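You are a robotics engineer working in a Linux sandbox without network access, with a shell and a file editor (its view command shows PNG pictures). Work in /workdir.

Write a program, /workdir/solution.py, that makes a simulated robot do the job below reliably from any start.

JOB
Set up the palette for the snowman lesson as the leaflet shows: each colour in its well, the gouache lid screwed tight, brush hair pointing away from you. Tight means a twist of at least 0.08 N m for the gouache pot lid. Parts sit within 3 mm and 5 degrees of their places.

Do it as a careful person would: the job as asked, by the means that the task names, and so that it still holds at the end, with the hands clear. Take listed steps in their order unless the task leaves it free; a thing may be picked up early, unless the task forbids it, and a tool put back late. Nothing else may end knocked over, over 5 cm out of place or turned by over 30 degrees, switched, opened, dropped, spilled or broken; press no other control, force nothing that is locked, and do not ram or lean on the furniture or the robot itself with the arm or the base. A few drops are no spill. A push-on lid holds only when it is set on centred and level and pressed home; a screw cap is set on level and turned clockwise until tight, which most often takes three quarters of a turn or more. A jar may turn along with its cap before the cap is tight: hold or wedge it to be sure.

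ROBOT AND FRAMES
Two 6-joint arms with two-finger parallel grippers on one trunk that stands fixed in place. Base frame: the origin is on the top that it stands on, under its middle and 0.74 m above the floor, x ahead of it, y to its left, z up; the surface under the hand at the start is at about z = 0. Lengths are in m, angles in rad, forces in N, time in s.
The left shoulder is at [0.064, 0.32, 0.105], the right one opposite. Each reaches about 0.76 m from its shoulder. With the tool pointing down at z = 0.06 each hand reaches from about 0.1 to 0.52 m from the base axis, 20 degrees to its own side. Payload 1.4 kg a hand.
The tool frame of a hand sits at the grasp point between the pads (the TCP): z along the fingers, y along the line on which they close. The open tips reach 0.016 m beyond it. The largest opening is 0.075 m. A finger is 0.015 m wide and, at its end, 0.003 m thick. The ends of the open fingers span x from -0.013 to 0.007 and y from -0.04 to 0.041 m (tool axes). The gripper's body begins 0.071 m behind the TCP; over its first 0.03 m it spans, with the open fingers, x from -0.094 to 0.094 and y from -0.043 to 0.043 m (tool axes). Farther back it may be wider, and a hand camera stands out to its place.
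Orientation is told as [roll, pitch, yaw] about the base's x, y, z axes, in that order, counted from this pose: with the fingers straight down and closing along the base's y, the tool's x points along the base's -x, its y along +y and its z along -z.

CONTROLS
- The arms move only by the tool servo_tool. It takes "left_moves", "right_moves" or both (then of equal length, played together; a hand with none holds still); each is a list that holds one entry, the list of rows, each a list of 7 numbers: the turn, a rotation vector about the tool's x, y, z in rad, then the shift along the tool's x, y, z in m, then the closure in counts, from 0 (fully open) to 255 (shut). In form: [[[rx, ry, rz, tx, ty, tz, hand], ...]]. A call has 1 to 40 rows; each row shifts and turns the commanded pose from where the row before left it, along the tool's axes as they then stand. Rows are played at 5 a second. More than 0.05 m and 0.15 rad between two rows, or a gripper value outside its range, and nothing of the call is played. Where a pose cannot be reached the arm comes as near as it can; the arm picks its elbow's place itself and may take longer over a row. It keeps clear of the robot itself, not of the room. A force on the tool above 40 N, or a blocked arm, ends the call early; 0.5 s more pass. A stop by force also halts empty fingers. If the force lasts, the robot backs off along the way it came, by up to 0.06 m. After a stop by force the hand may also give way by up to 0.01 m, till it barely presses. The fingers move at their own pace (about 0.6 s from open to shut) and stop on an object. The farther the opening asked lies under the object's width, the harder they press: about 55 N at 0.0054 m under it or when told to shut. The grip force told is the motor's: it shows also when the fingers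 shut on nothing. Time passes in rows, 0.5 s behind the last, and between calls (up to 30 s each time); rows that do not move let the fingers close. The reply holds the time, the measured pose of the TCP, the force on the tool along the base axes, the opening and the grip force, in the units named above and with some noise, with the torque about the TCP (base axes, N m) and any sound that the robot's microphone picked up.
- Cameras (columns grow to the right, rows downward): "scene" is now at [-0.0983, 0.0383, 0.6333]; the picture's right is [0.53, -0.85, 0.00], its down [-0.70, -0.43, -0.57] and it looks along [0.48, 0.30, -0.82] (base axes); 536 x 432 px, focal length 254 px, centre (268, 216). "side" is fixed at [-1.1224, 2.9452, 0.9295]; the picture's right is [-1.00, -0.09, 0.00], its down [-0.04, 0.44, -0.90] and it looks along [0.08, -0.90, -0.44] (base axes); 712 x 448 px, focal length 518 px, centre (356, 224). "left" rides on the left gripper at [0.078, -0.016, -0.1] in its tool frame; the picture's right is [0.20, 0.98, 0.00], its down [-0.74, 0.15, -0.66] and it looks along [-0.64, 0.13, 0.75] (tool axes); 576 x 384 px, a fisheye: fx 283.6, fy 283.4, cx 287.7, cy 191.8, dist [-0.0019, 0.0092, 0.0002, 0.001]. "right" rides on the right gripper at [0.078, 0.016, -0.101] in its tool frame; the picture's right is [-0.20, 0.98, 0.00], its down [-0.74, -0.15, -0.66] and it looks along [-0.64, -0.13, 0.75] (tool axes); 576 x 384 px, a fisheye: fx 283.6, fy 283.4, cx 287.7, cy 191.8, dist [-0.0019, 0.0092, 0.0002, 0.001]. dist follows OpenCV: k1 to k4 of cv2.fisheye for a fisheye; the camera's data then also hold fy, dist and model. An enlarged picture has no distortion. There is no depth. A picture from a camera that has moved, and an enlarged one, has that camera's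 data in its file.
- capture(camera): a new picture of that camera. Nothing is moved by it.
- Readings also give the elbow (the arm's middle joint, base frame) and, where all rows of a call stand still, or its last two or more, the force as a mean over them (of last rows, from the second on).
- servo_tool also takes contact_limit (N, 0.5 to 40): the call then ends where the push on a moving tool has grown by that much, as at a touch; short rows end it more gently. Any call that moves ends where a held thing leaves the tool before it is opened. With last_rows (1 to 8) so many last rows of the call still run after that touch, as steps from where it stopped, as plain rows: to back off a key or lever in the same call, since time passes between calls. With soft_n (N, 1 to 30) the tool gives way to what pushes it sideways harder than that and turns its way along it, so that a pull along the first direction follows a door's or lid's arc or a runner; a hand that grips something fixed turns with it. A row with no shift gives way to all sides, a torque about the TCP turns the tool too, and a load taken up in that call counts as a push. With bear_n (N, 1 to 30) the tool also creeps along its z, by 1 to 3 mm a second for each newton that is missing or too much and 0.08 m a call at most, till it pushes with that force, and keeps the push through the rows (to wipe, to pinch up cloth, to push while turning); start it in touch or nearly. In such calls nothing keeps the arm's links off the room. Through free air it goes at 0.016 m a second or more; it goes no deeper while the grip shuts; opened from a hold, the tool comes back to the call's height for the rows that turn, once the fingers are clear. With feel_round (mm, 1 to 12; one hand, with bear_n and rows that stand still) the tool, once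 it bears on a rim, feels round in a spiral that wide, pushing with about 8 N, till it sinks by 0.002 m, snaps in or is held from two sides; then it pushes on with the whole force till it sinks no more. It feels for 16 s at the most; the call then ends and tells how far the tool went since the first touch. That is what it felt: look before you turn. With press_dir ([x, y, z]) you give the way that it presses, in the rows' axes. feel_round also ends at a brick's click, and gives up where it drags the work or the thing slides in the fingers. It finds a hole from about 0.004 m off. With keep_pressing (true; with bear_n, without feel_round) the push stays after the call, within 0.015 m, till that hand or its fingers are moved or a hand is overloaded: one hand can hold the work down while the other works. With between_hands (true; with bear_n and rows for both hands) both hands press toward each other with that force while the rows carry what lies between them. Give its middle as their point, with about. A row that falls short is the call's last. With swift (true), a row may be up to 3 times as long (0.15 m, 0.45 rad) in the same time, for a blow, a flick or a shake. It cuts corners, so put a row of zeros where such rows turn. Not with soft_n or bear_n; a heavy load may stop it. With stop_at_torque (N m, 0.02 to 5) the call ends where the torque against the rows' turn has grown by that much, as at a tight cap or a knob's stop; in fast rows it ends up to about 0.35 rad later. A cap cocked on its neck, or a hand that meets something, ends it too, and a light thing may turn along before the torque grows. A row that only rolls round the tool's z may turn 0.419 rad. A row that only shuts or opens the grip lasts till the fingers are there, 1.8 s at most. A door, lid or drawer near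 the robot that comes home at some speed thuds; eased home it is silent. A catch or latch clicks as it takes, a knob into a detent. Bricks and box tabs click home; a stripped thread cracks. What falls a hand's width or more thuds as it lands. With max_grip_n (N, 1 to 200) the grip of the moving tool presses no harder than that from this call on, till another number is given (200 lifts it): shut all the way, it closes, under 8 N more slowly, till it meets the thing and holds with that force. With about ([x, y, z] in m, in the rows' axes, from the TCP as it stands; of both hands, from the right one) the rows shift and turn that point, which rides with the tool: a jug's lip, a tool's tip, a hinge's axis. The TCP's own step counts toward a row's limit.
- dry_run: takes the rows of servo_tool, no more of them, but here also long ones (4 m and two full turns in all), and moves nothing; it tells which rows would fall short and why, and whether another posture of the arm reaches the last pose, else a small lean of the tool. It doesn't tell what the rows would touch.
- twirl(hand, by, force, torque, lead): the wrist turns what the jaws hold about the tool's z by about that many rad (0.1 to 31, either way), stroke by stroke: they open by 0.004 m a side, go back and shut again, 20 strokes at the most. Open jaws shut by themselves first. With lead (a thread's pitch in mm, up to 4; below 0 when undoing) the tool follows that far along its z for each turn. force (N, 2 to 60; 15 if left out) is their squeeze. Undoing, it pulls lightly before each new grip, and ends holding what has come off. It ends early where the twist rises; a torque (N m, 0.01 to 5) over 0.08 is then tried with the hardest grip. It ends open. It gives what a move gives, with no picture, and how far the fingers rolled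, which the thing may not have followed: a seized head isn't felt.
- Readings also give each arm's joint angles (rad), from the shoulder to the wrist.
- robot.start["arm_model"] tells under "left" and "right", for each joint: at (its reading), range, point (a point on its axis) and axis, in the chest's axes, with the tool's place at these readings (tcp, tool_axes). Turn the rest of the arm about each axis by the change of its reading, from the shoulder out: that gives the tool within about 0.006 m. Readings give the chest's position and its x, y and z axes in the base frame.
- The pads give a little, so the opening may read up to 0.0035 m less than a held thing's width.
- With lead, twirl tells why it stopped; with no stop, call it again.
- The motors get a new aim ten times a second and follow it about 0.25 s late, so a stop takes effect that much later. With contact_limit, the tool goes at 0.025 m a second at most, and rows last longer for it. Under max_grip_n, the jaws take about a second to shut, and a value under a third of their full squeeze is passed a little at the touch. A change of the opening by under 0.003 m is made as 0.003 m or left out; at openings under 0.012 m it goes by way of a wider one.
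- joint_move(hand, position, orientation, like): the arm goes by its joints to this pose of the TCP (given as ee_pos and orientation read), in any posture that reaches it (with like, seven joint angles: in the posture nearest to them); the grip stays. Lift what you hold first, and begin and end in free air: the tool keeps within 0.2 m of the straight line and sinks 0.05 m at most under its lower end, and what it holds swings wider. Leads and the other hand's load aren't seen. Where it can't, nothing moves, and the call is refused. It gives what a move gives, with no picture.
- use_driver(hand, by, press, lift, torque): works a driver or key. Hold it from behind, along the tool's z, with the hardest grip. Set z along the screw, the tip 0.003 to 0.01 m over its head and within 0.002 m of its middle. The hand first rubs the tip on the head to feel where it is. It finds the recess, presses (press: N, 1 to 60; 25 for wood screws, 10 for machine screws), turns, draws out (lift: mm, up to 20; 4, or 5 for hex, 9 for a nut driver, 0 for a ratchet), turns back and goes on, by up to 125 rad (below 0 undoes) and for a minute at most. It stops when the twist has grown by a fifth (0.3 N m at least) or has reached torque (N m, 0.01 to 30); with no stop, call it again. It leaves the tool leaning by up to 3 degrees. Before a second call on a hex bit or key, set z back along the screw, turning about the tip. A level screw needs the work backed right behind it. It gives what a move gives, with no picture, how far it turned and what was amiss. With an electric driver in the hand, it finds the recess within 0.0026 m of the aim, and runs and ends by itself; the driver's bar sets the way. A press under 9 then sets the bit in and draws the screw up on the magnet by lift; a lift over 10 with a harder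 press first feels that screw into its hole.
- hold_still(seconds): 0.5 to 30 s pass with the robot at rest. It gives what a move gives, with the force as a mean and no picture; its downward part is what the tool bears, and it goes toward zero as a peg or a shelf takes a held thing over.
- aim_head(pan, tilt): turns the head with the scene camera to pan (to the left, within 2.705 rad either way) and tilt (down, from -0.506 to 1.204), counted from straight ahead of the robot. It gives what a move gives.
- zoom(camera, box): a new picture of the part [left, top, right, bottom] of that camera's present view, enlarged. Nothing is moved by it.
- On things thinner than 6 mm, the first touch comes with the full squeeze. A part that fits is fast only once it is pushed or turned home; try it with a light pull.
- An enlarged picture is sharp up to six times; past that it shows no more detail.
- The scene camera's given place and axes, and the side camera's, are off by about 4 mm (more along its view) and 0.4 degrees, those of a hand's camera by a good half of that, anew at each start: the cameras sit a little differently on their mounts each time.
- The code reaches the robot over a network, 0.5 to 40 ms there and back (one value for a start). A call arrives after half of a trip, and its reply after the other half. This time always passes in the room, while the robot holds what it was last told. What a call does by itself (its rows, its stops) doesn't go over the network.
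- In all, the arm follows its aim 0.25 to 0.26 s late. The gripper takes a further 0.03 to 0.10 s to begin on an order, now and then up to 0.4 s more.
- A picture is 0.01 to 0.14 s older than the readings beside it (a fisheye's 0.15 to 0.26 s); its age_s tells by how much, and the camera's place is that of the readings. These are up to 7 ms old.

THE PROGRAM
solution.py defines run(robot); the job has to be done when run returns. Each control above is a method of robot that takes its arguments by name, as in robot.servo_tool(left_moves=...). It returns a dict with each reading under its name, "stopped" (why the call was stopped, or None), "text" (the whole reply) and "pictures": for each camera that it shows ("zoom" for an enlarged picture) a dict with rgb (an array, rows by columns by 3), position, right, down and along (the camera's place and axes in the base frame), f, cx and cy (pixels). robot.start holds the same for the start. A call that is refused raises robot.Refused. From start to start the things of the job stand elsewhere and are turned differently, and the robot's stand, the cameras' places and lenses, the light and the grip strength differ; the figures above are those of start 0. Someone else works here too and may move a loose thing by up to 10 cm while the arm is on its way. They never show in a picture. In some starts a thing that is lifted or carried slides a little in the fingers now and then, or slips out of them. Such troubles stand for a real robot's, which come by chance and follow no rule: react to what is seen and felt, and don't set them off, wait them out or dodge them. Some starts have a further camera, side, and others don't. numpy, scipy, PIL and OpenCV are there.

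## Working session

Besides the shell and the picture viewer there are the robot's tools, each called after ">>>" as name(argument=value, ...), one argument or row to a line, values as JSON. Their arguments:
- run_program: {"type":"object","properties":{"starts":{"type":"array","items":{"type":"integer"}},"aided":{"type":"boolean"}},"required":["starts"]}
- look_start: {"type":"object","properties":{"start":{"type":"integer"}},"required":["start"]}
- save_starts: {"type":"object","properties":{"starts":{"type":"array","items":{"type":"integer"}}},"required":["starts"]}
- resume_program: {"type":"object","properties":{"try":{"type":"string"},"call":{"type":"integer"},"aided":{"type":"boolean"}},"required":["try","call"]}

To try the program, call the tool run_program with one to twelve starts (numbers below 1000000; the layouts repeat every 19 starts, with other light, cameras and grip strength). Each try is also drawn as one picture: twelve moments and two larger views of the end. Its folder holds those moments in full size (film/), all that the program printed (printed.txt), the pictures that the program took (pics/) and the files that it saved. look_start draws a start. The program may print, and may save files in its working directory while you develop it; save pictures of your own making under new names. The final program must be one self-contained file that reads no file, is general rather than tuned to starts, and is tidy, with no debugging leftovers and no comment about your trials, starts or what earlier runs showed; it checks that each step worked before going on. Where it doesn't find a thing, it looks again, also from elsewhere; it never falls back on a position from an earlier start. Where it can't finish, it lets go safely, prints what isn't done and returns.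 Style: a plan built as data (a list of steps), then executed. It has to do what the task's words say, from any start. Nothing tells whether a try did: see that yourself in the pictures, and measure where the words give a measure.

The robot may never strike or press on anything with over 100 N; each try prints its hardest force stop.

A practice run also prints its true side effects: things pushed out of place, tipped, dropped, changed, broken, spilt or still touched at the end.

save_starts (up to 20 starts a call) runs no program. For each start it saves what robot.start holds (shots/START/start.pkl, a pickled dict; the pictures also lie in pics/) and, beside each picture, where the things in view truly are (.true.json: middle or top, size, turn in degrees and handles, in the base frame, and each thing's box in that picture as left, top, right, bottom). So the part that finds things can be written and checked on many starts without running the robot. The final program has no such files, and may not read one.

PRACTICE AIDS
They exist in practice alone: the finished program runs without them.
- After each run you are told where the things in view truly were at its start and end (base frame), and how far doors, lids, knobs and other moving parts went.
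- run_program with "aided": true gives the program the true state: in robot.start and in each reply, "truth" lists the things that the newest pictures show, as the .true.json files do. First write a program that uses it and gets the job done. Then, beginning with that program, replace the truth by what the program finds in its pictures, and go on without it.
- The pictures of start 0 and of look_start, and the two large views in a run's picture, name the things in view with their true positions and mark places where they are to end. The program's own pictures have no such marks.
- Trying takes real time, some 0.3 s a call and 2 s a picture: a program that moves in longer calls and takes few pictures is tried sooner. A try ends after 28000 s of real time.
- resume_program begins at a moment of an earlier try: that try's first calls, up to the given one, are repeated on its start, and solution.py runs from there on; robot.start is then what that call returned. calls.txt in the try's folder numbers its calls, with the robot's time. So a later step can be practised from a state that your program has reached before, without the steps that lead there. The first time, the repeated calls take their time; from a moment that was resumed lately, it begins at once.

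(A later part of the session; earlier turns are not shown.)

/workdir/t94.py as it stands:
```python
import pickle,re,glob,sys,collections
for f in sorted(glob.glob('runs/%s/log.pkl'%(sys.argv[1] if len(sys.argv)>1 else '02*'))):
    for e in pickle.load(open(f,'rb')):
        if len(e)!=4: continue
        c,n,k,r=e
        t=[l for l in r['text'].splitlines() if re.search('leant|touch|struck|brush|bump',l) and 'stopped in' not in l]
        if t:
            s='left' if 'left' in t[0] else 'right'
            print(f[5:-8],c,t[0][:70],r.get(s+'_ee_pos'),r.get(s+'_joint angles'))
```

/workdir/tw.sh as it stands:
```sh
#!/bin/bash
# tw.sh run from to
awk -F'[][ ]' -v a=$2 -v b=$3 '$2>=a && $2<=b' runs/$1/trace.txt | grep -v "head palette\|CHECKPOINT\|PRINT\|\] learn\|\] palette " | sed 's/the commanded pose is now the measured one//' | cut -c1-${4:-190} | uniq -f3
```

```bash
cd /workdir; cat src/b_vision.py
```

```text
# ------------------------------------------------------------------ pictures

BORDER = 120
UNSEEN = 80


def sample(image, pixels):
    flat = pixels.reshape(-1, pixels.shape[-2], 2).astype(np.float32)
    values = cv2.remap(image, flat[..., 0], flat[..., 1], cv2.INTER_LINEAR, borderMode=cv2.BORDER_REPLICATE)
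    return values.reshape(pixels.shape[:-1] + image.shape[2:])


class View:
    """A picture with its camera; frame is the camera's pose."""

    def __init__(self, picture):
        self.rgb = picture["rgb"]
        self.image = cv2.GaussianBlur(self.rgb.astype(np.float32), (0, 0), 0.7)
        self.size = np.array(self.rgb.shape[1::-1])
        self.focal = np.array([picture["f"], picture.get("fy", picture["f"])])
        self.centre = np.array([picture["cx"], picture["cy"]])
        self.dist = np.array(picture["dist"]) if picture.get("model") == "fisheye" else None
        self.frame = pose(picture["position"], rigid([picture["right"], picture["down"], picture["along"]]))
        self.hidden = np.zeros(self.rgb.shape[:2], np.uint8)
        self.spread = {}
        self.white = None

    def bend(self, angle):
        return np.polyval([*self.dist[::-1], 1], angle * angle)

    def pixels(self, local):
        if self.dist is None:
            return local[..., :2] / np.maximum(local[..., 2:], 1e-3) * self.focal + self.centre
        radius = norm(local[..., :2], axis=-1, keepdims=True) + 1e-12
        angle = np.minimum(np.arctan2(radius, local[..., 2:]), 1.6)
        return local[..., :2] * (angle * self.bend(angle) / radius) * self.focal + self.centre

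    def project(self, points):
        return self.pixels(apply(inv(self.frame), points))

    def on_level(self, pixels, height):
        """Where the rays through these pixels meet a level plane."""
        flat = (np.asarray(pixels, float) - self.centre) / self.focal
        radius = norm(flat, axis=-1, keepdims=True) + 1e-12
        angle = np.arctan(radius) if self.dist is None else radius / self.bend(radius / self.bend(radius))
        rays = np.concatenate([flat / radius * np.sin(angle), np.cos(angle)], -1) @ self.frame[:3, :3].T
        return self.frame[:3, 3] + rays * (height - self.frame[2, 3]) / np.minimum(rays[..., 2:], -0.02)

    def shows(self, pixels):
        inside = ((pixels > 4) & (pixels < self.size - 5)).all(-1)
        if self.dist is not None:
            inside &= norm((pixels - self.centre) / self.focal, axis=-1) < 1.0
        index = np.clip(pixels, 0, self.size - 1).astype(int)
        return inside & (self.hidden[index[..., 1], index[..., 0]] == 0)

    def scale(self, point):
        """Pixels for each metre at this point."""
        local = apply(inv(self.frame), point)
        return self.focal[0] / max(local[2] if self.dist is None else norm(local), 0.03)

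    def box(self, point, radius, aspect):
        """The part of the picture round this point, for an enlargement."""
        half = np.minimum(radius * self.scale(point) * np.array([aspect, 1]), self.size / 2 - 1)
        middle = np.clip(self.project(point), half, self.size - 1 - half)
        return [int(value) for value in (*(middle - half), *(middle + half))]

    def outline(self, points):
        return cv2.convexHull(np.clip(self.project(points), -2000, 2000).astype(np.int32))

    def hide(self, points, rim=5):
        """Marks what lies behind the hull of these points as not seen."""
        hull = self.outline(points)
        cv2.fillConvexPoly(self.hidden, hull, 1)
        cv2.polylines(self.hidden, [hull], True, 1, rim)

    def without(self, hulls):
        """The same picture with these hulls hidden as well."""
        view = copy.copy(self)
        view.hidden = self.hidden.copy()
        for points in hulls:
            if apply(inv(self.frame), points)[:, 2].min() > 0.01:
                view.hide(points)
        return view

    def edge_maps(self, reach):
        """Edge strength for 16 directions and then for 8 unsigned ones, spread over some pixels."""
        if reach not in self.spread:
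            image = cv2.GaussianBlur(self.image, (0, 0), 0.7)
            level = image.mean(2, keepdims=True) + 30
            across, along = (cv2.Sobel(image, -1, *order, scale=0.25) / level for order in ((1, 0), (0, 1)))
            maps = np.zeros((24,) + image.shape[:2], np.float32)
            whole = norm(across, axis=2) ** 2 + norm(along, axis=2) ** 2 + 1e-6
            for k in range(8):
                slope = -across * np.float32(np.cos(k * np.pi / 8)) - along * np.float32(np.sin(k * np.pi / 8))
                power = norm(slope, axis=2) ** 2
                maps[16 + k] = np.clip(np.sqrt(power / 3) / 0.06 - 0.15, 0, 1) * (power / whole) ** 4
                falling = slope.sum(2) > 0
                maps[k], maps[k + 8] = maps[16 + k] * falling, maps[16 + k] * ~falling
            disc = cv2.getStructuringElement(cv2.MORPH_ELLIPSE, (2 * reach + 1,) * 2)
            maps = np.stack([cv2.GaussianBlur(cv2.dilate(m, disc), (0, 0), 0.4 * reach)
                             for m in (255 * maps).astype(np.uint8)])
            maps[:, self.hidden > 0] = UNSEEN
            self.spread[reach] = np.pad(maps, ((0, 0), (BORDER, BORDER), (BORDER, BORDER)), constant_values=UNSEEN)
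        return self.spread[reach]


# -------------------------------------------------------------- edge fitting
# An edge model is an array of samples, each of four vectors: the point, the
# edge's direction, the way to its darker side (zero if either side may be the
# darker one) and the normal of the face that it lies on (zero if always seen).

NOWHERE = np.zeros(3)
Fit = namedtuple("Fit", "frame score seen covariance")


def line(start, end, dark=NOWHERE, face=NOWHERE, step=2.5 * MM):
    start, end = np.array(start, float), np.array(end, float)
    count = max(2, int(norm(end - start) / step))
    shares = (np.arange(count)[:, None] + 0.5) / count
    return np.stack(np.broadcast_arrays(start + shares * (end - start), unit(end - start), dark, face), 1)


def rectangle(centre, first, second, outward, face=NOWHERE, corner=0.0, step=2.5 * MM):
    """A rectangle with these half sides; outward is 1 if it is darker outside, -1 if inside."""
    sides = []
    for half, other in ((first, second), (-first, second), (second, first), (-second, first)):
        run = other - corner * unit(other)
        sides.append(line(centre + half - run, centre + half + run, outward * unit(half), face, step))
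    return np.concatenate(sides)


def circle(centre, radius, outward, face=NOWHERE, count=36):
    angles = np.arange(count)[:, None] * 2 * np.pi / count
    spokes = np.cos(angles) * X + np.sin(angles) * Y
    return np.stack(np.broadcast_arrays(centre + radius * spokes, np.cross(Z, spokes), outward * spokes, face), 1)


def cylinder_sides(eye, radius, bottom, top, outward):
    """The outline of an upright cylinder's wall as seen from the eye, with its foot."""
    distance = norm(eye[:2])
    foot = circle(bottom * Z, radius, outward)
    foot[:, 3] = unit(foot[:, 0] * [1, 1, 0])
    parts = [foot]
    if distance > 1.05 * radius:
        for sign in (1, -1):
            spoke = rot(sign * np.arccos(radius / distance) * Z) @ (eye * [1, 1, 0] / distance)
            parts.append(line(radius * spoke + bottom * Z, radius * spoke + top * Z, outward * spoke))
    return np.concatenate(parts)


def facing(edges, eye):
    slant = (unit(eye - edges[:, 0]) * edges[:, 3]).sum(1)
    return edges[(slant > 0.2) | ~edges[:, 3].any(1)]


def imaged(view, model, frame):
    """The samples that face the camera, their pixels and their image normals, which point to the dark side."""
    local = inv(view.frame) @ frame
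    eye = -local[:3, 3] @ local[:3, :3]
    edges = facing(model(eye), eye)
    points = apply(local, edges[:, 0])
    pixels = view.pixels(points)
    run, dark = (view.pixels(points + 1e-4 * edges[:, k] @ local[:3, :3].T) - pixels for k in (1, 2))
    normals = unit(run)[:, ::-1] * [-1, 1]
    normals[(normals * dark).sum(1) < 0] *= -1
    pixels[points[:, 2] < 0.02] = -1e4
    return edges, pixels, normals


def find_edges(view, edges, pixels, normals, reach):
    """Each sample's offset along its normal to a clear edge nearby, and that edge's strength."""
    steps = np.arange(-reach - 1.5, reach + 1.6, 0.5)
    spots = pixels[:, None] + steps[:, None] * normals[:, None]
    sideways = normals[:, None, ::-1] * [-1, 1]
    profile = sum(sample(view.image, spots + k * sideways) for k in (-1.5, 0, 1.5)) / 3
    drop = profile[:, :-4] - profile[:, 4:]
    strength = np.sqrt((drop ** 2).mean(2))
    allowed = (drop.sum(2) > 0) | ~edges[:, 2].any(1)[:, None]
    before, here, after = strength[:, :-2], strength[:, 1:-1], strength[:, 2:]
    contrast = here / (profile[:, 3:-3].mean(2) + 30)
    peaks = (here >= before) & (here > after) & allowed[:, 1:-1] & (contrast > 0.018)
    rating = peaks * np.sqrt(np.minimum(contrast, 0.15)) * np.exp(-0.5 * (steps[3:-3] / (0.6 * reach)) ** 2)
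    best = np.arange(len(pixels)), rating.argmax(1)
    shift = 0.25 * (before[best] - after[best]) / np.minimum(before[best] - 2 * here[best] + after[best], -1e-9)
    found = rating[best] > 0
    return (steps[3:-3][best[1]] + shift) * found, contrast[best] * found


def refine(views, model, frame, prior, spread, reaches=(6, 4, 3, 2, 2)):
    """Moves the model onto the pictures' edges; spread is the prior's doubt along and about its own axes."""
    stiffness = 1 / np.asarray(spread) ** 2
    for reach in reaches:
        targets, seen = [], 0.0
        for view in views:
            edges, pixels, normals = imaged(view, model, frame)
            shown = view.shows(pixels)
            edges, pixels, normals = edges[shown], pixels[shown], normals[shown]
            if len(edges) > 5:
                seen = max(seen, shown.mean())
                offsets, contrast = find_edges(view, edges, pixels, normals, reach)
                targets.append((view, edges[:, 0], pixels + offsets[:, None] * normals, normals, contrast))
        if not targets:
            return Fit(frame, 0.0, 0.0, np.diag(1 / stiffness))
        trust = np.minimum(np.concatenate([target[4] for target in targets]) / 0.06, 1)

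        def misses(trial):
            return np.concatenate([((view.project(apply(trial, points)) - aims) * normals).sum(1)
                                   for view, points, aims, normals, _ in targets])

        miss = misses(frame)
        slopes = np.stack([(misses(frame @ twist(1e-5 * axis)) - miss) / 1e-5 for axis in np.eye(6)], 1)
        change, away = np.zeros(6), untwist(inv(prior) @ frame)
        for width in (0.6 * reach, 0.4 * reach, 0.3 * reach):
            weights = trust / (1 + ((miss + slopes @ change) / width) ** 2) ** 2 / (2 * width) ** 2
            information = slopes.T @ (slopes * weights[:, None]) + np.diag(stiffness)
            change = -np.linalg.solve(information, slopes.T @ (weights * miss) + stiffness * away)
        frame = frame @ twist(change)
    agreement = trust * np.exp(-0.5 * (misses(frame) / 0.8) ** 2)
    return Fit(frame, agreement.mean(), seen, inv(information))


def scan(view, model, frames, radius, peaks=1):
    """Slides the model, in each of these poses, over the picture; gives scores and poses, the best first."""
    scale = view.scale(frames[0][:3, 3])
    reach = int(np.clip(round(1.2 * MM * scale), 2, 5))
    span = min(int(radius * scale / reach) + 1, (BORDER - 30) // reach)
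    windows = sliding_window_view(view.edge_maps(reach), (2 * span * reach + 1,) * 2, (1, 2))[..., ::reach, ::reach]
    matches = []
    for frame in frames:
        edges, pixels, normals = imaged(view, model, frame)
        some = slice(None, None, 1 + len(edges) // 100)
        bins = np.round(np.arctan2(normals[some, 1], normals[some, 0]) * 8 / np.pi).astype(int) % 16
        bins = np.where(edges[some, 2].any(1), bins, 16 + bins % 8)
        corners = np.round(pixels[some]).astype(int) + BORDER - span * reach
        inside = ((corners >= 0) & (corners < windows.shape[2:0:-1])).all(1)
        if inside.sum() < 10:
            continue
        total = windows[bins[inside], corners[inside, 1], corners[inside, 0]].sum(0, dtype=np.float32)
        scores = (total + UNSEEN * (~inside).sum()) / (255 * len(inside))
        for _ in range(peaks):
            row, column = np.unravel_index(scores.argmax(), scores.shape)
            pixel = view.project(frame[:3, 3]) + reach * (np.array([column, row]) - span)
            matches.append((scores[row, column], pose(view.on_level(pixel, frame[2, 3]), frame[:3, :3])))
            cv2.circle(scores, (int(column), int(row)), int(0.02 * scale / reach), 0, -1)
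    return sorted(matches, key=lambda match: -match[0])
```

```bash
cd /workdir; bash tw.sh 028_start102 143 162 170; echo ...; bash tw.sh 028_start102 250 345 170
```

```text
[145 217s 447] CONFIRMED turquoise pan 0.86 (-0.0 0.1 0.1 | -0.4 -0.4 0.0) 
[145 217s 447] STEP put the turquoise pan in its place done
[145 217s 448] plan cobalt pan left cost 0.2 slant 1/0 open 50 home True skew 0 to (428.7 169.3 14.0 | 0.0 0.0 -0.2)
[147 220s 452] examine cobalt pan moved [-3.   0.7  1.1] 0.8 deg tilt 1.2 z 1.1 score 0.89 
[149 223s 455] TROUBLE in grasp : the fingers met something on the way to the cobalt pan
[150 224s 457] plan cobalt pan left cost 0.6 slant 1/0 open 41 home True skew 0 to (428.7 169.3 14.0 | 0.0 0.0 179.8)
[152 231s 466] examine cobalt pan moved [ 0.4 -0.7  0.1] 1.0 deg tilt 0.6 z 1.2 score 0.95 
[155 236s 471]    miss [0.2 0.3 4.2] [ 0.2 -0.1 -0.1] F [-0.1, 0.1, 0.9]  
[155 236s 471] TROUBLE in grasp : the fingers met something on the way to the cobalt pan
[156 237s 476] plan cobalt pan left cost 2.3 slant 1/0 open 61 home True skew 36 to (428.7 169.3 14.0 | 0.0 0.0 -0.2)
[158 246s 487] examine cobalt pan moved [-0.6  0.4  0.6] 2.3 deg tilt 2.4 z 1.8 score 0.79 
[161 252s 492]    miss [-0.9 -0.4  0.7] [ 0.   0.  -0.3] F [-1.2, -0.2, 0.9]  
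...
[252 378s 683] CONFIRMED red pan 0.84 (-0.4 0.2 0.1 | 0.6 1.3 -0.2) 
[252 378s 683] STEP put the red pan in its place done
[252 378s 686] plan rose pan left cost 3.4 slant 9/20 open 56 home True skew 38 to (284.5 125.7 14.0 | 0.0 0.0 179.8)
[254 384s 694] examine rose pan moved [1.6 0.1 0.5] 1.2 deg tilt 25.8 z 8.5 score 0.89 
[257 387s 698]    miss [-1.1  2.1 19.2] [-0.1 -0.1 -0. ] F [0.4, 1.0, 0.5] STOP 
[257 387s 698] TROUBLE in grasp : the fingers met something on the way to the rose pan
[258 389s 705] plan rose pan right cost 4.1 slant 44/40 open 60 home False skew 27 to (146.1 -25.9 0.0 | -0.0 -0.0 -90.0)
[258 389s 713] nudge rose pan ('left', np.float64(2.79), array([  9., -51.,   0.]), '(165.3 390.2 23.5 | -69.0 -148.0 -10.9)')
[260 408s 728]    miss [-0.6  0.1  0.2] [-0.1  0.1 -0.1] F [-0.2, -1.2, 0.2]  
[261 412s 734]    miss [0.8 0.3 0.3] [ 0.3 -0.2 -0.1] F [-0.6, 0.6, 0.5]  
[274 421s 751] surveyed; missing [] doubtful [] tilted [('gouache pot', 18)]
[274 421s 751] nudged to (162.4 308.4 0.8 | -1.3 2.9 -3.2)
[274 421s 755] plan rose pan left cost 2.7 slant 22/20 open 50 home True skew 0 to (284.5 125.7 14.0 | 0.0 0.0 179.8)
[276 432s 766] examine rose pan moved [-1.6  1.   1.3] 2.4 deg tilt 0.8 z 2.0 score 0.96 
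[276 432s 768] plan rose pan right cost 2.6 slant 40/40 open 50 home False skew 0 to (146.1 -25.9 0.0 | 0.0 0.0 0.0)
[280 439s 777] fingers right True 0.75 (-3.3 0.5 1.1 | -0.2 -0.1 0.1)
[287 448s 793] examine rose pan moved [0.5 2.9 3.6] 1.4 deg tilt 0.9 z 5.6 score 0.86 
[290 453s 798]    miss [ 4.9 -6.  12.2] [ 0.4 -0.7 -0.8] F [2.0, 2.4, 0.1] STOP 
[290 453s 798] TROUBLE in grasp : the fingers met something on the way to the rose pan
[291 455s 807] plan rose pan left cost 2.4 slant 12/0 open 45 home True skew 12 to (284.5 125.7 14.0 | 0.0 0.0 179.8)
[294 467s 820] examine rose pan moved [-0.1 -3.1 -3. ] 1.2 deg tilt 0.1 z 2.6 score 0.94 
[296 470s 822] TROUBLE in grasp : the fingers met something on the way to the rose pan
[309 476s 890] surveyed; missing [] doubtful [] tilted [('gouache pot', 18)]
[310 476s 920] plan rose pan left cost 2.9 slant 16/10 open 45 home True skew 12 to (284.5 125.7 14.0 | 0.0 0.0 89.8)
[310 476s 941] nudge rose pan ('left', np.float64(0.87), array([ 9., 51.,  0.]), '(155.3 255.7 24.6 | 96.5 -121.1 -3.0)')
[312 529s 956]    miss [-1.2 -0.1  0.2] [-0.1  0.2 -0.1] F [-0.1, -1.4, -0.4]  
[313 533s 960]    miss [-1.3 -3.4  1.8] [-1.1  0.2  0.2] F [0.5, -0.3, 1.3]  
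[326 540s 975] surveyed; missing [] doubtful [] tilted [('gouache pot', 18)]
[326 540s 975] nudged to (168.5 348.3 2.6 | -0.1 0.0 -3.2)
[326 540s 975] plan rose pan left cost 0.2 slant 0/0 open 50 home True skew 0 to (284.5 125.7 14.0 | 0.0 0.0 179.8)
[328 547s 982] examine rose pan moved [-0.7 -3.8 -0.9] 1.9 deg tilt 0.5 z 1.6 score 0.90 
[330 550s 985] TROUBLE in grasp : the fingers met something on the way to the rose pan
[331 551s 994] plan rose pan left cost 2.1 slant 12/0 open 49 home True skew 17 to (284.5 125.7 14.0 | -0.0 -0.0 -90.2)
[333 559s 1002] examine rose pan moved [-0.8 -0.1  0.2] 1.3 deg tilt 0.8 z 1.9 score 0.96 
[336 564s 1007]    miss [-0.   0.1  0.3] [-0.1  0.3  0.1] F [0.0, 0.1, -0.2]  
[338 568s 1012] picked rose pan w 34.9 16.5
[339 568s 1014] load 0.48/0.75 change (tool axes) [0.6 2.1 0.5] [-7.3  0.6 -0.8] y -0.3 w 34.9 
[339 568s 1014] plan rose pan left cost 0.2 slant 12/7 open 35 home True skew 0 to (284.5 125.7 14.0 | -0.0 -0.0 -90.2)
[341 572s 1022] load 0.85/0.70 change (tool axes) [-0.4 -0.1  0.4] [-2.1 -0.2 -1.4] y -1.2 w 34.9 
[344 575s 1026]    miss [-0.2  0.5  1.3] [ 0.1 -0.2 -0. ] F [1.0, -0.9, 0.0]  
[345 575s 1028] load 0.83/0.68 change (tool axes) [ 0.4  0.2 -0.2] [0.4 0.4 0.4] y -0.9 w 34.9 
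```

```bash
cd /workdir; cat src/d_arm.py
```

```text
# ---------------------------------------------------------------------- arms

JOINTS = [0, 1, 3, 4, 5, 6]
WIDEST = 0.075
FINGER_OUTLINE = MM * np.array([[-42.3, 0, -36], [-6.6, 0, 14.9], [6.5, 0, 14.8], [6.5, 2.6, 14.8],
                                [8.1, 6.4, -14.2], [8.3, 19, -45]])
FINGER_SECTIONS = MM * np.array([[15, -7, 7, 2.6], [-14, -27, 8, 6.4], [-45, -49, 9, 19], [-62, -88, 10, 24]])
# The balls (x, y beyond the pad, z, radius) that the robot keeps clear of its own body, going by its readings.
FINGER_BALLS = MM * np.array([[9, 4, 9, 12], [-16, 3, -2, 16], [-41, 1, -44, 29], [1, 9, -30, 18], [-75, 5, -66, 35],
                              [-3, 15, -63, 24]])
CAMERA_BALL = MM * np.array([81, -20, -114, 28])
LINK_RADII = MM * np.array([55, 55, 42, 42, 42, 42, 50, 55, 55, 55, 38])
ARM_DOUBT = np.r_[DEG * np.array([0.7, 0.7, 0.7, 4, 2.5, 3, 0.7, 0.7]), MM * np.array([6, 5, 1.5])]
REFERENCE = (0.34, 0, 0.13)
HITCHES = ("out of reach", "leant on something")
SCATTER = np.repeat([1.2 * MM, 0.4 * DEG], 3)


def finger_edges(opening):
    parts = []
    for side in (1, -1):
        corners = (FINGER_OUTLINE + opening / 2 * Y) * [1, side, 1]
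        darks = (side * Y, side * Y - 0.3 * Z, -Z, -side * Y, -side * Y)
        for start, end, dark, step in zip(corners, corners[1:], darks, (2.5, 1.2, 1, 2, 2)):
            parts.append(line(start, end, dark, step=step * MM))
    edges = np.concatenate(parts)
    return lambda eye: edges


@functools.lru_cache(64)
def finger_points(opening, side):
    """Points on one finger; a section gives its level, its back, its front and its thickness."""
    levels = MM * np.array([15, 10, 5, 0, -7, -14, -25, -35, -45, -62])
    back, front, thick = (np.interp(-levels, -FINGER_SECTIONS[:, 0], FINGER_SECTIONS[:, k]) for k in (1, 2, 3))
    return np.array([[x, side * (opening / 2 + y), level] for level, start, end, outer in zip(levels, back, front, thick)
                     for x in np.linspace(start, end, 4) for y in (0, outer)])


HAND_BODY = np.concatenate([grid(np.linspace(-0.094, 0.008, 5), (-0.044, 0, 0.044), (-0.071, -0.1, -0.13)),
                            grid((0.04, 0.065, 0.094), (-0.032, 0, 0.032), (-0.088, -0.13)),
                            grid((0.112,), (-0.032, 0, 0.032), (-0.105, -0.13))])


class Chain:
    """Forward and inverse kinematics of one arm."""

    def __init__(self, start, side):
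        model = start["arm_model"][side]
        chest = pose(start["chest position"], rigid(start["chest axes"]))
        self.rest, self.limits = np.array(model["at"])[JOINTS], np.array(model["range"])[JOINTS]
        self.points = apply(chest, np.array(model["point"])[JOINTS])
        self.axes = unit(np.array(model["axis"])[JOINTS] @ chest[:3, :3].T)
        self.tool = chest @ pose(model["tcp"], rigid(model["tool_axes"]))
        self.base = self.points[0] * [1, 1, 0]
        self.heading = np.arctan2(-self.axes[1, 0], self.axes[1, 1])
        outward = rot(self.heading * Z) @ X
        wrist = self.points[5] + self.axes[5] * ((self.points[4] - self.points[5]) @ self.axes[5])
        planar = [complex(point[2], (point - self.base) @ outward) for point in (*self.points[1:4], wrist)]
        self.shoulder, self.links = planar[0], np.diff(planar)
        self.wrist = apply(inv(self.tool), wrist)
        self.signs = np.sign([self.axes[0, 2], 1, 1, 1, self.axes[4] @ outward, self.axes[5] @ self.tool[:3, 2]])
        self.wrist_rest = self.wrist_angles(self.tool, self.heading)

    @staticmethod
    def wrist_angles(frame, heading):
        across, closing, along = (rot(-heading * Z) @ frame[:3, :3]).T
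        pitch = np.arctan2(along[0], along[2])
        hinge = np.array([np.cos(pitch), 0, -np.sin(pitch)])
        return np.array([pitch, np.arcsin(np.clip(along[1], -1, 1)), np.arctan2(-hinge @ closing, hinge @ across)])

    def motions(self, joints):
        """How each link has moved from its rest pose."""
        turns = [rot(axis * change) for axis, change in zip(self.axes, joints - self.rest)]
        return list(itertools.accumulate((pose(point - turn @ point, turn) for point, turn in zip(self.points, turns)),
                                         np.matmul))

    def forward(self, joints):
        return self.motions(joints)[-1] @ self.tool

    def skeleton(self, joints):
        """Shoulder, elbow, end of the forearm, wrist, and the motor that stands out from the wrist."""
        motions = self.motions(joints)
        wrist = apply(motions[-1] @ self.tool, self.wrist)
        return np.array([apply(motions[k], self.points[k]) for k in (1, 2, 3)]
                        + [wrist, wrist + 0.05 * self.signs[4] * motions[3][:3, :3] @ self.axes[4]])

    def inverse(self, frame):
        wrist = apply(frame, self.wrist) - self.base
        heading = np.arctan2(wrist[1], wrist[0])
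        angles = self.wrist_angles(frame, heading)
        span = complex(wrist[2], norm(wrist[:2])) - abs(self.links[2]) * np.exp(1j * angles[0]) - self.shoulder
        upper, lower = np.abs(self.links[:2])
        cosine = (abs(span) ** 2 - upper ** 2 - lower ** 2) / (2 * upper * lower)
        if abs(cosine) > 1:
            return None
        bend = np.arccos(cosine)
        rise = np.angle(span) - np.arctan2(lower * np.sin(bend), upper + lower * cosine)
        angles -= self.wrist_rest
        pitches = [0, rise - np.angle(self.links[0]), rise + bend - np.angle(self.links[1]), angles[0]]
        joints = self.rest + self.signs * np.r_[heading - self.heading, np.diff(pitches), angles[1:]]
        middle = self.limits.mean(1)
        return middle + wrap(joints - middle)


class Arm:
    """One arm with its camera. It takes and gives true poses; the readings' errors are learned on the way."""

    def __init__(self, robot, side):
        self.robot, self.side = robot, side
        self.sign = 1 if side == "left" else -1
        self.chain = Chain(robot.start, side)
        self.reference = self.chain.inverse(pose(self.chain.base + REFERENCE, FINGERS_DOWN))
        self.errors, self.footing = np.zeros(len(ARM_DOUBT)), np.eye(4)
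        self.sightings, self.trail = [], []
        self.closure = 0
        self.load = None
        self.hold = None
        self.mishaps = 0
        self.note(robot.start)
        self.aim = self.reading
        self.lens = View(robot.start["pictures"][side])
        self.stated_mount = inv(self.reading) @ self.lens.frame
        self.mount_error = np.eye(4)
        self.white = None

    def note(self, reply):
        turn = Rotation.from_euler("xyz", reply[self.side + "_orientation"]).as_matrix()
        self.reading = pose(reply[self.side + "_ee_pos"], turn @ FINGERS_DOWN)
        self.opening = reply[self.side + "_width"]
        self.reply = reply
        self.joints = self.chain.inverse(self.reading)
        if self.joints is None:
            self.joints = np.array(reply[self.side + "_joint angles"])[JOINTS]

    def footing_for(self, errors):
        """The errors are the joints' offsets, the base's tilt, and the tool's offset in the reference posture."""
        tilt = turned([*errors[6:8], 0])
        tool = tilt @ self.chain.forward(self.reference + errors[:6])
        return pose(self.chain.base + REFERENCE + errors[8:] - tool[:3, 3]) @ tilt

    def forward(self, joints):
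        return self.footing @ self.chain.forward(joints + self.errors[:6])

    def possible_tools(self):
        """The true poses that the tool may have while the wrist's offsets are not known."""
        for offsets in DEG * grid(range(-9, 10, 3), (-4, 0, 4), range(-6, 7, 3)):
            errors = np.r_[NOWHERE, offsets, np.zeros(5)]
            yield self.footing_for(errors) @ self.chain.forward(self.joints + errors[:6])

    @property
    def tool(self):
        return self.forward(self.joints)

    def solve(self, frame, margin=0.04):
        """The joint readings at which the tool truly has this pose, or None."""
        joints = self.chain.inverse(inv(self.footing) @ frame)
        if joints is None:
            return None
        joints = joints - self.errors[:6]
        low, high = self.chain.limits.T
        inside = (joints > low + margin) & (joints < high - margin)
        return joints if inside.all() and joints[2] > 6 * margin else None

    def learn(self, seen, covariance, palette):
        """Fits the errors to all poses in which the hand has seen the palette."""
        lever = np.zeros((6, 6))
        lever[:3, :3] = lever[3:, 3:] = seen[:3, :3]
        lever[:3, 3:] = np.cross(seen[:3, 3], seen[:3, :3].T).T
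        doubt = lever @ covariance @ lever.T + np.diag(np.repeat([1 * MM, 0.3 * DEG], 3) ** 2)
        self.sightings.append((self.joints, palette @ inv(seen), np.linalg.cholesky(inv(doubt)).T))

        def misses(errors):
            footing = self.footing_for(errors)
            return np.concatenate([errors / ARM_DOUBT]
                                  + [weight @ untwist(inv(footing @ self.chain.forward(joints + errors[:6])) @ tool)
                                     for joints, tool, weight in self.sightings])

        self.errors = least_squares(misses, self.errors, x_scale=ARM_DOUBT, loss="soft_l1", f_scale=2, max_nfev=8).x
        self.footing = self.footing_for(self.errors)

    def rows(self, path):
        aims = [self.aim] + [self.chain.forward(joints) for joints in path]
        steps = [untwist(inv(first) @ second) for first, second in zip(aims, aims[1:])]
        return [[*map(float, step[3:]), *map(float, step[:3]), self.closure] for step in steps]

    def play(self, rows, **options):
        """Plays rows; gives why they ended early, or None."""
        for first in range(0, len(rows), 40):
            batch = rows[first:first + 40]
            self.note(self.robot.servo_tool(**{self.side + "_moves": [batch]}, **options))
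            reason = self.reply["stopped"] or next((words for words in HITCHES if words in self.reply["text"]), None)
            if reason:
                self.aim = self.reading
                return reason
            for row in batch:
                self.aim = self.aim @ twist(np.r_[row[3:6], row[:3]])
        return None

    def still(self, count):
        return [[0] * 6 + [self.closure]] * count

    def paced(self, path, speed):
        """Cuts a path of joint angles into rows that speed up and slow down gently."""
        start = self.chain.inverse(self.aim)
        path = np.array([self.joints if start is None else start] + list(path))
        frames = [self.chain.forward(joints) for joints in path]
        lengths = [max(shift / 0.042, turn / 0.125, np.abs(change).max() / 0.2) + 1e-6
                   for (shift, turn), change in zip(map(gap, frames, frames[1:]), np.diff(path, axis=0))]
        marks = np.r_[0, np.cumsum(lengths)] / speed
        for count in itertools.count(1):
            pace = np.minimum(0.4 * np.minimum(np.arange(count), np.arange(count)[::-1]) + 0.4, 1)
            if pace.sum() >= marks[-1]:
                stops = np.cumsum(pace) * marks[-1] / pace.sum()
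                return self.rows(np.stack([np.interp(stops, marks, column) for column in path.T], 1))

    def follow(self, path, speed=1.0, **options):
        """Goes along a path. A steady lag is allowed for from then on; the scatter of single moves is averaged."""
        reason = self.play(self.paced(path, speed) + self.still(1), **options)
        lag = untwist(inv(self.aim) @ self.reading)
        self.aim = self.aim @ twist(lag - 0.65 * np.clip(lag, -SCATTER, SCATTER))
        return reason

    def travel(self, path):
        self.trail = (self.trail + [self.joints] + path[3::4])[-16:]
        reason = self.follow(path)
        if reason:
            raise Trouble("the %s arm was stopped on its way: %s" % (self.side, reason))

    def straight(self, *frames, start=None):
        """Joint angles along straight lines through these poses, or None."""
        path = []
        for first, second in zip((self.tool if start is None else start,) + frames, frames):
            shift, turn = gap(first, second)
            count = 1 + int(max(shift / 0.012, turn / 0.08))
            path += [self.solve(between(first, second, (k + 1) / count), 0.005) for k in range(count)]
        return None if any(joints is None for joints in path) else path

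    def slide(self, *frames, speed=0.5, **options):
        path = self.straight(*frames)
        if path is None:
            raise Trouble("the %s arm does not reach there" % self.side)
        return self.follow(path, speed, **options)

    def open_to(self, opening):
        self.closure = int(round(255 * np.clip(1 - opening / WIDEST, 0, 1)))

    def body(self, joints, opening):
        """Points on the fingers, the hand and the arm, and the room that each needs."""
        fingers = np.concatenate([finger_points(opening, side) for side in (1, -1)])
        bones = self.chain.skeleton(joints) + self.errors[8:]
        links = np.concatenate([np.linspace(bones[1], bones[2], 7), np.linspace(bones[2], bones[3], 3), bones[4:]])
        room = np.r_[np.interp(-fingers[:, 2], (0, 0.06), (0, 0.004)), [0.008] * len(HAND_BODY), LINK_RADII]
        return np.concatenate([apply(self.forward(joints), np.concatenate([fingers, HAND_BODY])), links]), room

    def from_upper_arm(self, joints, points):
        """How far these points of the hand keep from the middle of the upper arm."""
        shoulder, elbow = self.chain.skeleton(joints)[:2]
        offsets, bone = apply(self.chain.forward(joints), points) - shoulder, unit(elbow - shoulder)
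        return norm(offsets - np.maximum(offsets @ bone, 0)[:, None] * bone, axis=1)

    def from_guard(self, joints, opening, guard):
        """How far the hand keeps from where the robot would refuse to take it."""
        balls = np.vstack([(FINGER_BALLS + [0, opening / 2, 0, 0]) * [1, side, 1, 1] for side in (1, -1)]
                          + [CAMERA_BALL * [1, self.sign, 1, 1]])
        centres, radii = balls[:, :3], balls[:, 3]
        return min(guard.clearance(apply(self.chain.forward(joints), centres), radii),
                   (self.from_upper_arm(joints, centres) - radii).min() - 0.035)

    def balls(self):
        """The arm as it stands, roughly, as centres and radii."""
        bones = self.chain.skeleton(self.joints)
        chain = np.concatenate([[self.chain.base + 0.04 * Z], np.linspace(bones[0], bones[1], 7),
                                np.linspace(bones[1], bones[2], 7)[1:], bones[3:4]])
        hand = apply(self.tool, [[-0.044, 0, -0.1], [-0.044, 0, -0.06], [0, 0, -0.015], [0.08, 0, -0.11]])
        return list(zip([*chain, *hand], [0.035] * 7 + [0.05] * 8 + [0.06, 0.07, 0.04, 0.035]))

    def mounted(self, picture):
        view = View(picture)
        view.frame = self.tool @ self.mount_error @ inv(self.reading) @ view.frame
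        view.white = self.white
        return view

    def look(self, target=None, radius=None):
        """A picture in which the hand itself counts as not seen."""
        view = self.picture(target, radius)
        for side in (1, -1):
            view.hide(apply(self.tool, finger_points(self.opening, side)))
        view.hide(apply(self.tool, grid((-0.094, 0.012), (-0.06, 0.06), (-0.062, -0.08))))
        return view

    def picture(self, target=None, radius=None):
        """A picture from the hand's camera; enlarged round the target, if there is one."""
        if target is not None:
            self.lens.frame = self.tool @ self.mount_error @ self.stated_mount
            return self.mounted(self.robot.zoom(camera=self.side, box=self.lens.box(target, radius, 1))["pictures"]["zoom"])
        return self.mounted(self.robot.capture(camera=self.side)["pictures"][self.side])

    def find_fingers(self):
        """Finds how the camera sits on its mount from where it sees the open fingers."""
        views, model = [self.picture(), self.picture(self.tool[:3, 3], 0.055)], finger_edges(self.opening)
        doubt = [3 * MM] * 3 + [0.25 * DEG] * 3
        starts = [refine(views[:1], model, self.tool @ pose(shift * self.stated_mount[:3, 2]), self.tool, doubt,
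                         (12, 8, 5, 3, 2)) for shift in (-4 * MM, 0, 4 * MM)]
        fit = refine(views, model, max(starts, key=lambda fit: fit.score).frame, self.tool, doubt, (4, 3, 2, 2))
        if fit.score > 0.5:
            self.mount_error = inv(fit.frame) @ self.tool @ self.mount_error
        return fit.score > 0.5
```

```bash
cd /workdir; cat src/e_desk.py src/g_motion.py
```

```text
# ------------------------------------------------------------------ the desk

Solid = namedtuple("Solid", "frame half rounding")
BOARD_HALF = np.array([0.17, 0.45])
BRUSH_RESTS, CRADLES = (-0.360, -0.420), (0.171, 0.130)
CUBE = grid(*[(-1, 1)] * 3)


def block(low, high, rounding=0.0):
    return Solid(pose(np.add(low, high) / 2), np.subtract(high, low) / 2, rounding)


def moved(frame, solid):
    return solid._replace(frame=frame @ solid.frame)


def post(centre, radius, height):
    return moved(pose(centre), block((-radius, -radius, 0), (radius, radius, height), radius))


PALETTE_SOLIDS = [block((*-PALETTE_HALF, -0.014), (*PALETTE_HALF, 0)),
                  *(block((x - 0.004, 0.119, 0), (x + 0.004, 0.191, POST_TOP)) for x in (-0.055, 0.051))]
FURNITURE = [
    block((-1, -1, -0.1), (1, 1, -PALETTE_TOP)),  # desk
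    block((*-BOARD_HALF, -0.05), (*BOARD_HALF, BOARD_TOP - PALETTE_TOP)),  # board
    *(block((x - 0.004, -0.432, -0.02), (x + 0.004, -0.336, 0.01)) for x in (-0.055, 0.051)),  # brush rests
    moved(pose((0.188, 0, -PALETTE_TOP), rot(24 * DEG * Y)), block((0, -0.215, 0), (0.03, 0.215, 0.31))),  # leaflet
    block((-0.07, 0.5, -0.05), (0.19, 0.7, 0.04), 0.06),  # rag
    block((0.39, -1, -0.1), (0.6, 1, 1)),  # walls
    block((-1.2, -1, -0.1), (1, -0.72, 1))]
MAST = [post(NOWHERE, 0.052, 0.012), post(NOWHERE, 0.042, 0.04), post(NOWHERE, 0.027, 0.7)]
ARM_BASE = [block((-0.032, -0.106, 0), (0.032, 0.106, 0.06)), post(NOWHERE, 0.045, 0.14)]
MAST_GUARD = [post(NOWHERE, 0.039, 0.053), post(NOWHERE, 0.015, 0.7)]
BASE_GUARD = block((-0.023, -0.094, 0), (0.023, 0.094, 0.055))


class Obstacles:
    def __init__(self, solids, guard=None):
        self.guard = guard
        inverses = np.array([inv(solid.frame) for solid in solids])
        self.turns, self.shifts = inverses[:, :3, :3].transpose(0, 2, 1), inverses[:, None, :3, 3]
        self.rounding = np.array([solid.rounding for solid in solids])[:, None]
        self.core = np.array([solid.half - solid.rounding * (X + Y) for solid in solids])[:, None]

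    def distances(self, points):
        """From each solid to each point; below zero inside."""
        x, y, z = np.moveaxis(np.abs(points @ self.turns + self.shifts) - self.core, 2, 0)
        side = np.hypot(np.maximum(x, 0), np.maximum(y, 0)) + np.minimum(np.maximum(x, y), 0) - self.rounding
        return np.hypot(np.maximum(side, 0), np.maximum(z, 0)) + np.minimum(np.maximum(side, z), 0)

    def clearance(self, points, room=0.0):
        return (self.distances(points) - room).min()


class Thing:
    """A part of the job. home is its place in the palette's frame, frame its last known pose.

    It meets the rim of its place at the height entry over home, and may be screwed down from home by sink."""

    def __init__(self, name, kind, colour, place, yaw=0.0, entry=WELL_DEPTH, sink=0.0):
        self.name, self.kind, self.colour = name, kind, np.array(colour) / 100
        self.home, self.entry, self.sink = pose(place, rot(yaw * Z)), entry, sink
        self.frame = None
        self.placed = self.doubtful = False
        self.refuted, self.missed, self.approaches = [], [], 0
        length, width = kind.half
        self.shapes = [block((-length, -width, 0), (length, width, POT_SHOULDER if kind is POT else kind.height),
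                             kind.rounding)] + [post(NOWHERE, POT_NECK, kind.height)] * (kind is POT)
        rim = grid(np.linspace(-length, length, 3 + int(length / 0.015)), (-width, 0, width), (0, kind.height))
        core = np.array([length - kind.rounding, width - kind.rounding, 1])
        self.skin = np.clip(rim, -core, core) + kind.rounding * unit(rim - np.clip(rim, -core, core))

    @property
    def middle(self):
        return middle_of(self.kind, self.frame)

    @property
    def hull(self):
        return apply(self.frame, self.skin)

    def solids(self):
        return [moved(self.frame, shape) for shape in self.shapes]

    def refute(self):
        """It is not where it was thought to be."""
        self.refuted.append(self.middle)
        self.frame = None


class Desk:
    """What is known of the workplace. The furniture is told from where the palette first stood."""

    def __init__(self, palette, things, arms):
        self.origin = self.palette = palette
        self.things, self.arms = things, arms
        self.blocked = []
        self.guard = Obstacles(MAST_GUARD + [moved(pose(arm.chain.base), BASE_GUARD) for arm in arms])

    def ground(self, point):
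        """The height of what a thing would stand on at this point."""
        for frame, half, height in ((self.palette, PALETTE_HALF, PALETTE_TOP), (self.origin, BOARD_HALF, BOARD_TOP)):
            if (np.abs((point - frame[:3, 3]) @ frame[:3, :2]) < half).all():
                return height
        return 0.0

    def rest_level(self, point):
        """The height of a brush's axis in the board's rests or the palette's cradles at this point, or None."""
        for frame, rests, ground in ((self.origin, BRUSH_RESTS, BOARD_TOP), (self.palette, CRADLES, PALETTE_TOP)):
            x, y, _ = apply(inv(frame), point)
            if abs(x) < 0.04 and min(abs(y - rest) for rest in rests) < 0.014:
                return ground + BRUSH_AXIS
        return None

    def covers(self, point, margin=0.0):
        """Whether a loose thing could lie at this point."""
        x, y, _ = apply(inv(self.origin), point)
        back = 0.185 if abs(y) < 0.21 - margin else 0.3
        return -0.46 - margin < x < back + margin and -0.6 - margin < y < 0.62 + margin

    def lying(self, *but):
        held = [arm.load for arm in self.arms]
        return [thing for thing in self.things if thing.frame is not None and thing not in held and thing not in but]

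    def obstacles(self, arm, *but, other_arm=True):
        robot = list(MAST)
        for each in self.arms:
            robot += [moved(pose(each.chain.base), solid) for solid in ARM_BASE]
            if other_arm and each is not arm:
                robot += [post(point - radius * Z, radius, 2 * radius) for point, radius in each.balls()[2:]]
        return Obstacles([moved(self.origin, solid) for solid in FURNITURE]
                         + [moved(self.palette, solid) for solid in PALETTE_SOLIDS]
                         + [moved(pose(arm.errors[8:]), solid) for solid in robot]
                         + [solid for thing in self.lying(*but) for solid in thing.solids()], self.guard)

    def hulls(self, view, before=None):
        """The hulls of all known things, or of those that may hide this one in the picture."""
        known = [thing for thing in self.things if thing.frame is not None and thing is not before]
        if before is not None:
            reach = norm(before.middle - view.frame[:3, 3])
            known = [thing for thing in known if norm(thing.middle - view.frame[:3, 3]) < reach]
        return [thing.hull for thing in known]

    def hide_robot(self, view):
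        balls = [ball for arm in self.arms for ball in arm.balls()]
        balls += [(np.array([-0.2 * height, 0, height]), 0.03) for height in np.arange(0.03, 0.5, 0.03)]
        for point, radius in balls:
            if apply(inv(view.frame), point)[2] > 2 * radius:
                view.hide(point + radius * unit(grid(*[(-1, 0, 1)] * 3)))


# ------------------------------------------------------------ motion planning

def polar(arm, heading, radius, height, lean):
    """A tool pose told from the arm's base; the heading counts outward, away from the other arm."""
    turn = rot(arm.sign * heading * Z)
    return pose(arm.chain.base + radius * turn @ X + height * Z, turn @ rot(-lean * Y) @ FINGERS_DOWN)


def room_at(arm, joints, opening, obstacles, loaded=False):
    """How much room the arm has in this posture. The guard's bounds are known only roughly, so they count for less."""
    points, room = arm.body(joints, opening)
    if loaded:
        skin = apply(arm.forward(joints) @ arm.hold, arm.load.skin)
        points, room = np.concatenate([points, skin]), np.r_[room, np.zeros(len(skin))]
    return min(obstacles.clearance(points, room), 1.6 * MM + 0.4 * arm.from_guard(joints, opening, obstacles.guard),
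               arm.from_upper_arm(joints + arm.errors[:6], HAND_BODY).min() - 0.042)


def route(desk, arm, start, goal):
    """A low, free path of joint angles from the start to the goal, or None."""
    obstacles = desk.obstacles(arm)
    opening = arm.opening if arm.load else max(arm.opening, WIDEST * (1 - arm.closure / 255))

    def room(joints):
        return room_at(arm, joints, opening, obstacles, arm.load is not None)

    first, last = arm.forward(start), arm.forward(goal)
    needed = min(0.009, room(start) - 1 * MM, room(goal) - 1 * MM)
    shares = np.linspace(0, 1, 5 + int(np.abs((goal - start) * [30, 20, 20, 12, 12, 9]).max()))[1:-1]
    plain = [start + share * (goal - start) for share in shares]

    def detour(lift, retreat, lead):
        for share in shares:
            bump = min(1, share / lead, (1 - share) / lead)
            progress = share if lead > 0.2 else np.clip((share - lead) / (1 - 2 * lead), 0, 1)
            frame = arm.forward(start + progress * (goal - start))
            frame[:3, 3] -= bump * retreat * unit((frame[:3, 3] - arm.chain.base) * [1, 1, 0])
            frame[2, 3] = first[2, 3] + progress * (last[2, 3] - first[2, 3]) + bump * lift
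            yield arm.solve(frame, 0.005)

    ways = sorted(itertools.product((0, 0.015, 0.035, 0.06), (0, 0.03, 0.08, 0.16, -0.06, -0.13), (0.25, 0.15)),
                  key=lambda way: 2 * way[0] + abs(way[1]) - way[2] / 10)
    for candidate in itertools.chain([detour(*ways[0]), plain], itertools.starmap(detour, ways[1:])):
        path = [start]
        for joints in candidate:
            if joints is None or np.abs(joints - path[-1]).max() > 0.8 or room(joints) < needed:
                break
            path.append(joints)
        else:
            return path[1:] + [goal]
    return None


def way_to(desk, arm, goal):
    """A route from where the arm is: if need be by way of a high posture, or back the way it came. Or None."""
    path = route(desk, arm, arm.joints, goal)
    for share, radius, lean in grid((0.5, 0, 1), (0.28, 0.38), (0.3, 0.6)):
        if path is not None:
            return path
        heading = -(arm.joints + share * (goal - arm.joints))[0]
        stop = arm.solve(polar(arm, heading, radius, 0.16, lean))
        if stop is not None and room_at(arm, stop, WIDEST, desk.obstacles(arm), arm.load is not None) > 0.015:
            legs = route(desk, arm, arm.joints, stop), route(desk, arm, stop, goal)
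            path = None if None in legs else legs[0] + legs[1]
    back = [arm.joints]
    for stop in reversed(arm.trail):
        leg = path is None and route(desk, arm, back[-1], stop)
        if not leg:
            break
        back += leg
        onward = route(desk, arm, stop, goal)
        path = onward and back[1:] + onward
    return path
```

```bash
cd /workdir; export OMP_NUM_THREADS=1; cat t62.py; python t62.py 028_start102:148,149,153,154,155,295,296,329,330 | cut -c1-420; python t94.py '028*' | cut -c1-250 | head -40
```

```text
import pickle,sys,re
import numpy as np
for a in sys.argv[1:]:
    run,cs=a.split(':'); log=pickle.load(open('runs/%s/log.pkl'%run,'rb'))
    for c,n,k,r in log:
        if str(c) in cs.split(','):
            side='left' if 'left_moves' in k else 'right'
            print(run,c,n,{a:(len(b[0]) if 'moves' in a else b) for a,b in k.items()},r[side+'_ee_pos'],r[side+'_joint angles'])
            print('    ',' | '.join(l for l in r['text'].splitlines() if not re.match(r'(left|right)_|clock|chest|head|picture',l))[:330])
028_start102 148 servo_tool {'left_moves': 2} [0.1464, 0.3851, 0.0789] [-0.473, -0.593, 0.0, 2.417, 1.292, 1.543, -1.215]
     left joints allow a turn about the tool's z of: [0.175, -0.873]
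028_start102 149 servo_tool {'left_moves': 4} [0.1444, 0.3859, 0.062] [-0.483, -0.585, 0.0, 2.482, 1.229, 1.543, -1.223]
     left hand out of reach, approached as far as the arm can: row 3 (row 3: the arm would meet the robot's body; short by 0.006 m and 0.0 rad) | left joints allow a turn about the tool's z of: [0.349, -0.698]
028_start102 153 servo_tool {'left_moves': 2} [0.1442, 0.3962, 0.0832] [-1.215, -0.593, 0.0, 2.409, 1.279, 1.543, 1.183]
     left joints allow a turn about the tool's z of: [1.396, -0.349]
028_start102 154 servo_tool {'left_moves': 4} [0.1435, 0.395, 0.0596] [-1.223, -0.586, 0.0, 2.501, 1.185, 1.538, 1.173]
     left joints allow a turn about the tool's z of: [1.222, -0.349]
028_start102 155 servo_tool {'left_moves': 8, 'contact_limit': 8} [0.144, 0.3963, 0.0379] [-1.223, -0.574, 0.0, 2.581, 1.084, 1.536, 1.173]
     left joints allow a turn about the tool's z of: [1.222, 0.0]
028_start102 295 servo_tool {'left_moves': 2} [0.1722, 0.3118, 0.0797] [-0.393, -0.417, 0.0, 2.347, 1.37, 1.623, 1.176]
     left joints allow a turn about the tool's z of: [3.316, -0.349]
028_start102 296 servo_tool {'left_moves': 4} [0.1697, 0.3115, 0.0678] [-0.396, -0.419, 0.0, 2.398, 1.325, 1.623, 1.173]
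     left hand out of reach, approached as far as the arm can: row 2 (row 2: the arm would meet the robot's body; short by 0.007 m and 0.0 rad) | left joints allow a turn about the tool's z of: [1.222, -0.349]
028_start102 329 servo_tool {'left_moves': 3} [0.1644, 0.3549, 0.0806] [-0.796, -0.539, 0.0, 2.395, 1.255, 1.534, 0.761]
     left joints allow a turn about the tool's z of: [0.873, -0.698]
028_start102 330 servo_tool {'left_moves': 4} [0.1632, 0.3507, 0.0642] [-0.785, -0.55, 0.0, 2.464, 1.197, 1.534, 0.787]
     left hand out of reach, approached as far as the arm can: row 3 (row 3: the arm would meet the robot's body; short by 0.006 m and 0.0 rad) | left joints allow a turn about the tool's z of: [0.698, 0.0]
028_start102 290 the left upper arm leant on something, up to 5 N [0.1172, 0.5416, 0.1638] [-1.365, -0.124, 0.0, 1.773, 1.262, 1.525, -0.024]
028_start108 438 the right forearm leant on something, up to 11 N [-0.0155, -0.2263, 0.1061] [1.777, -0.108, 0.0, 2.225, 1.576, 1.429, 0.953]
028_start108 439 the right forearm leant on something, up to 17 N [0.0799, -0.1356, 0.08] [2.246, -0.182, 0.0, 2.428, 1.223, 2.119, -1.014]
```

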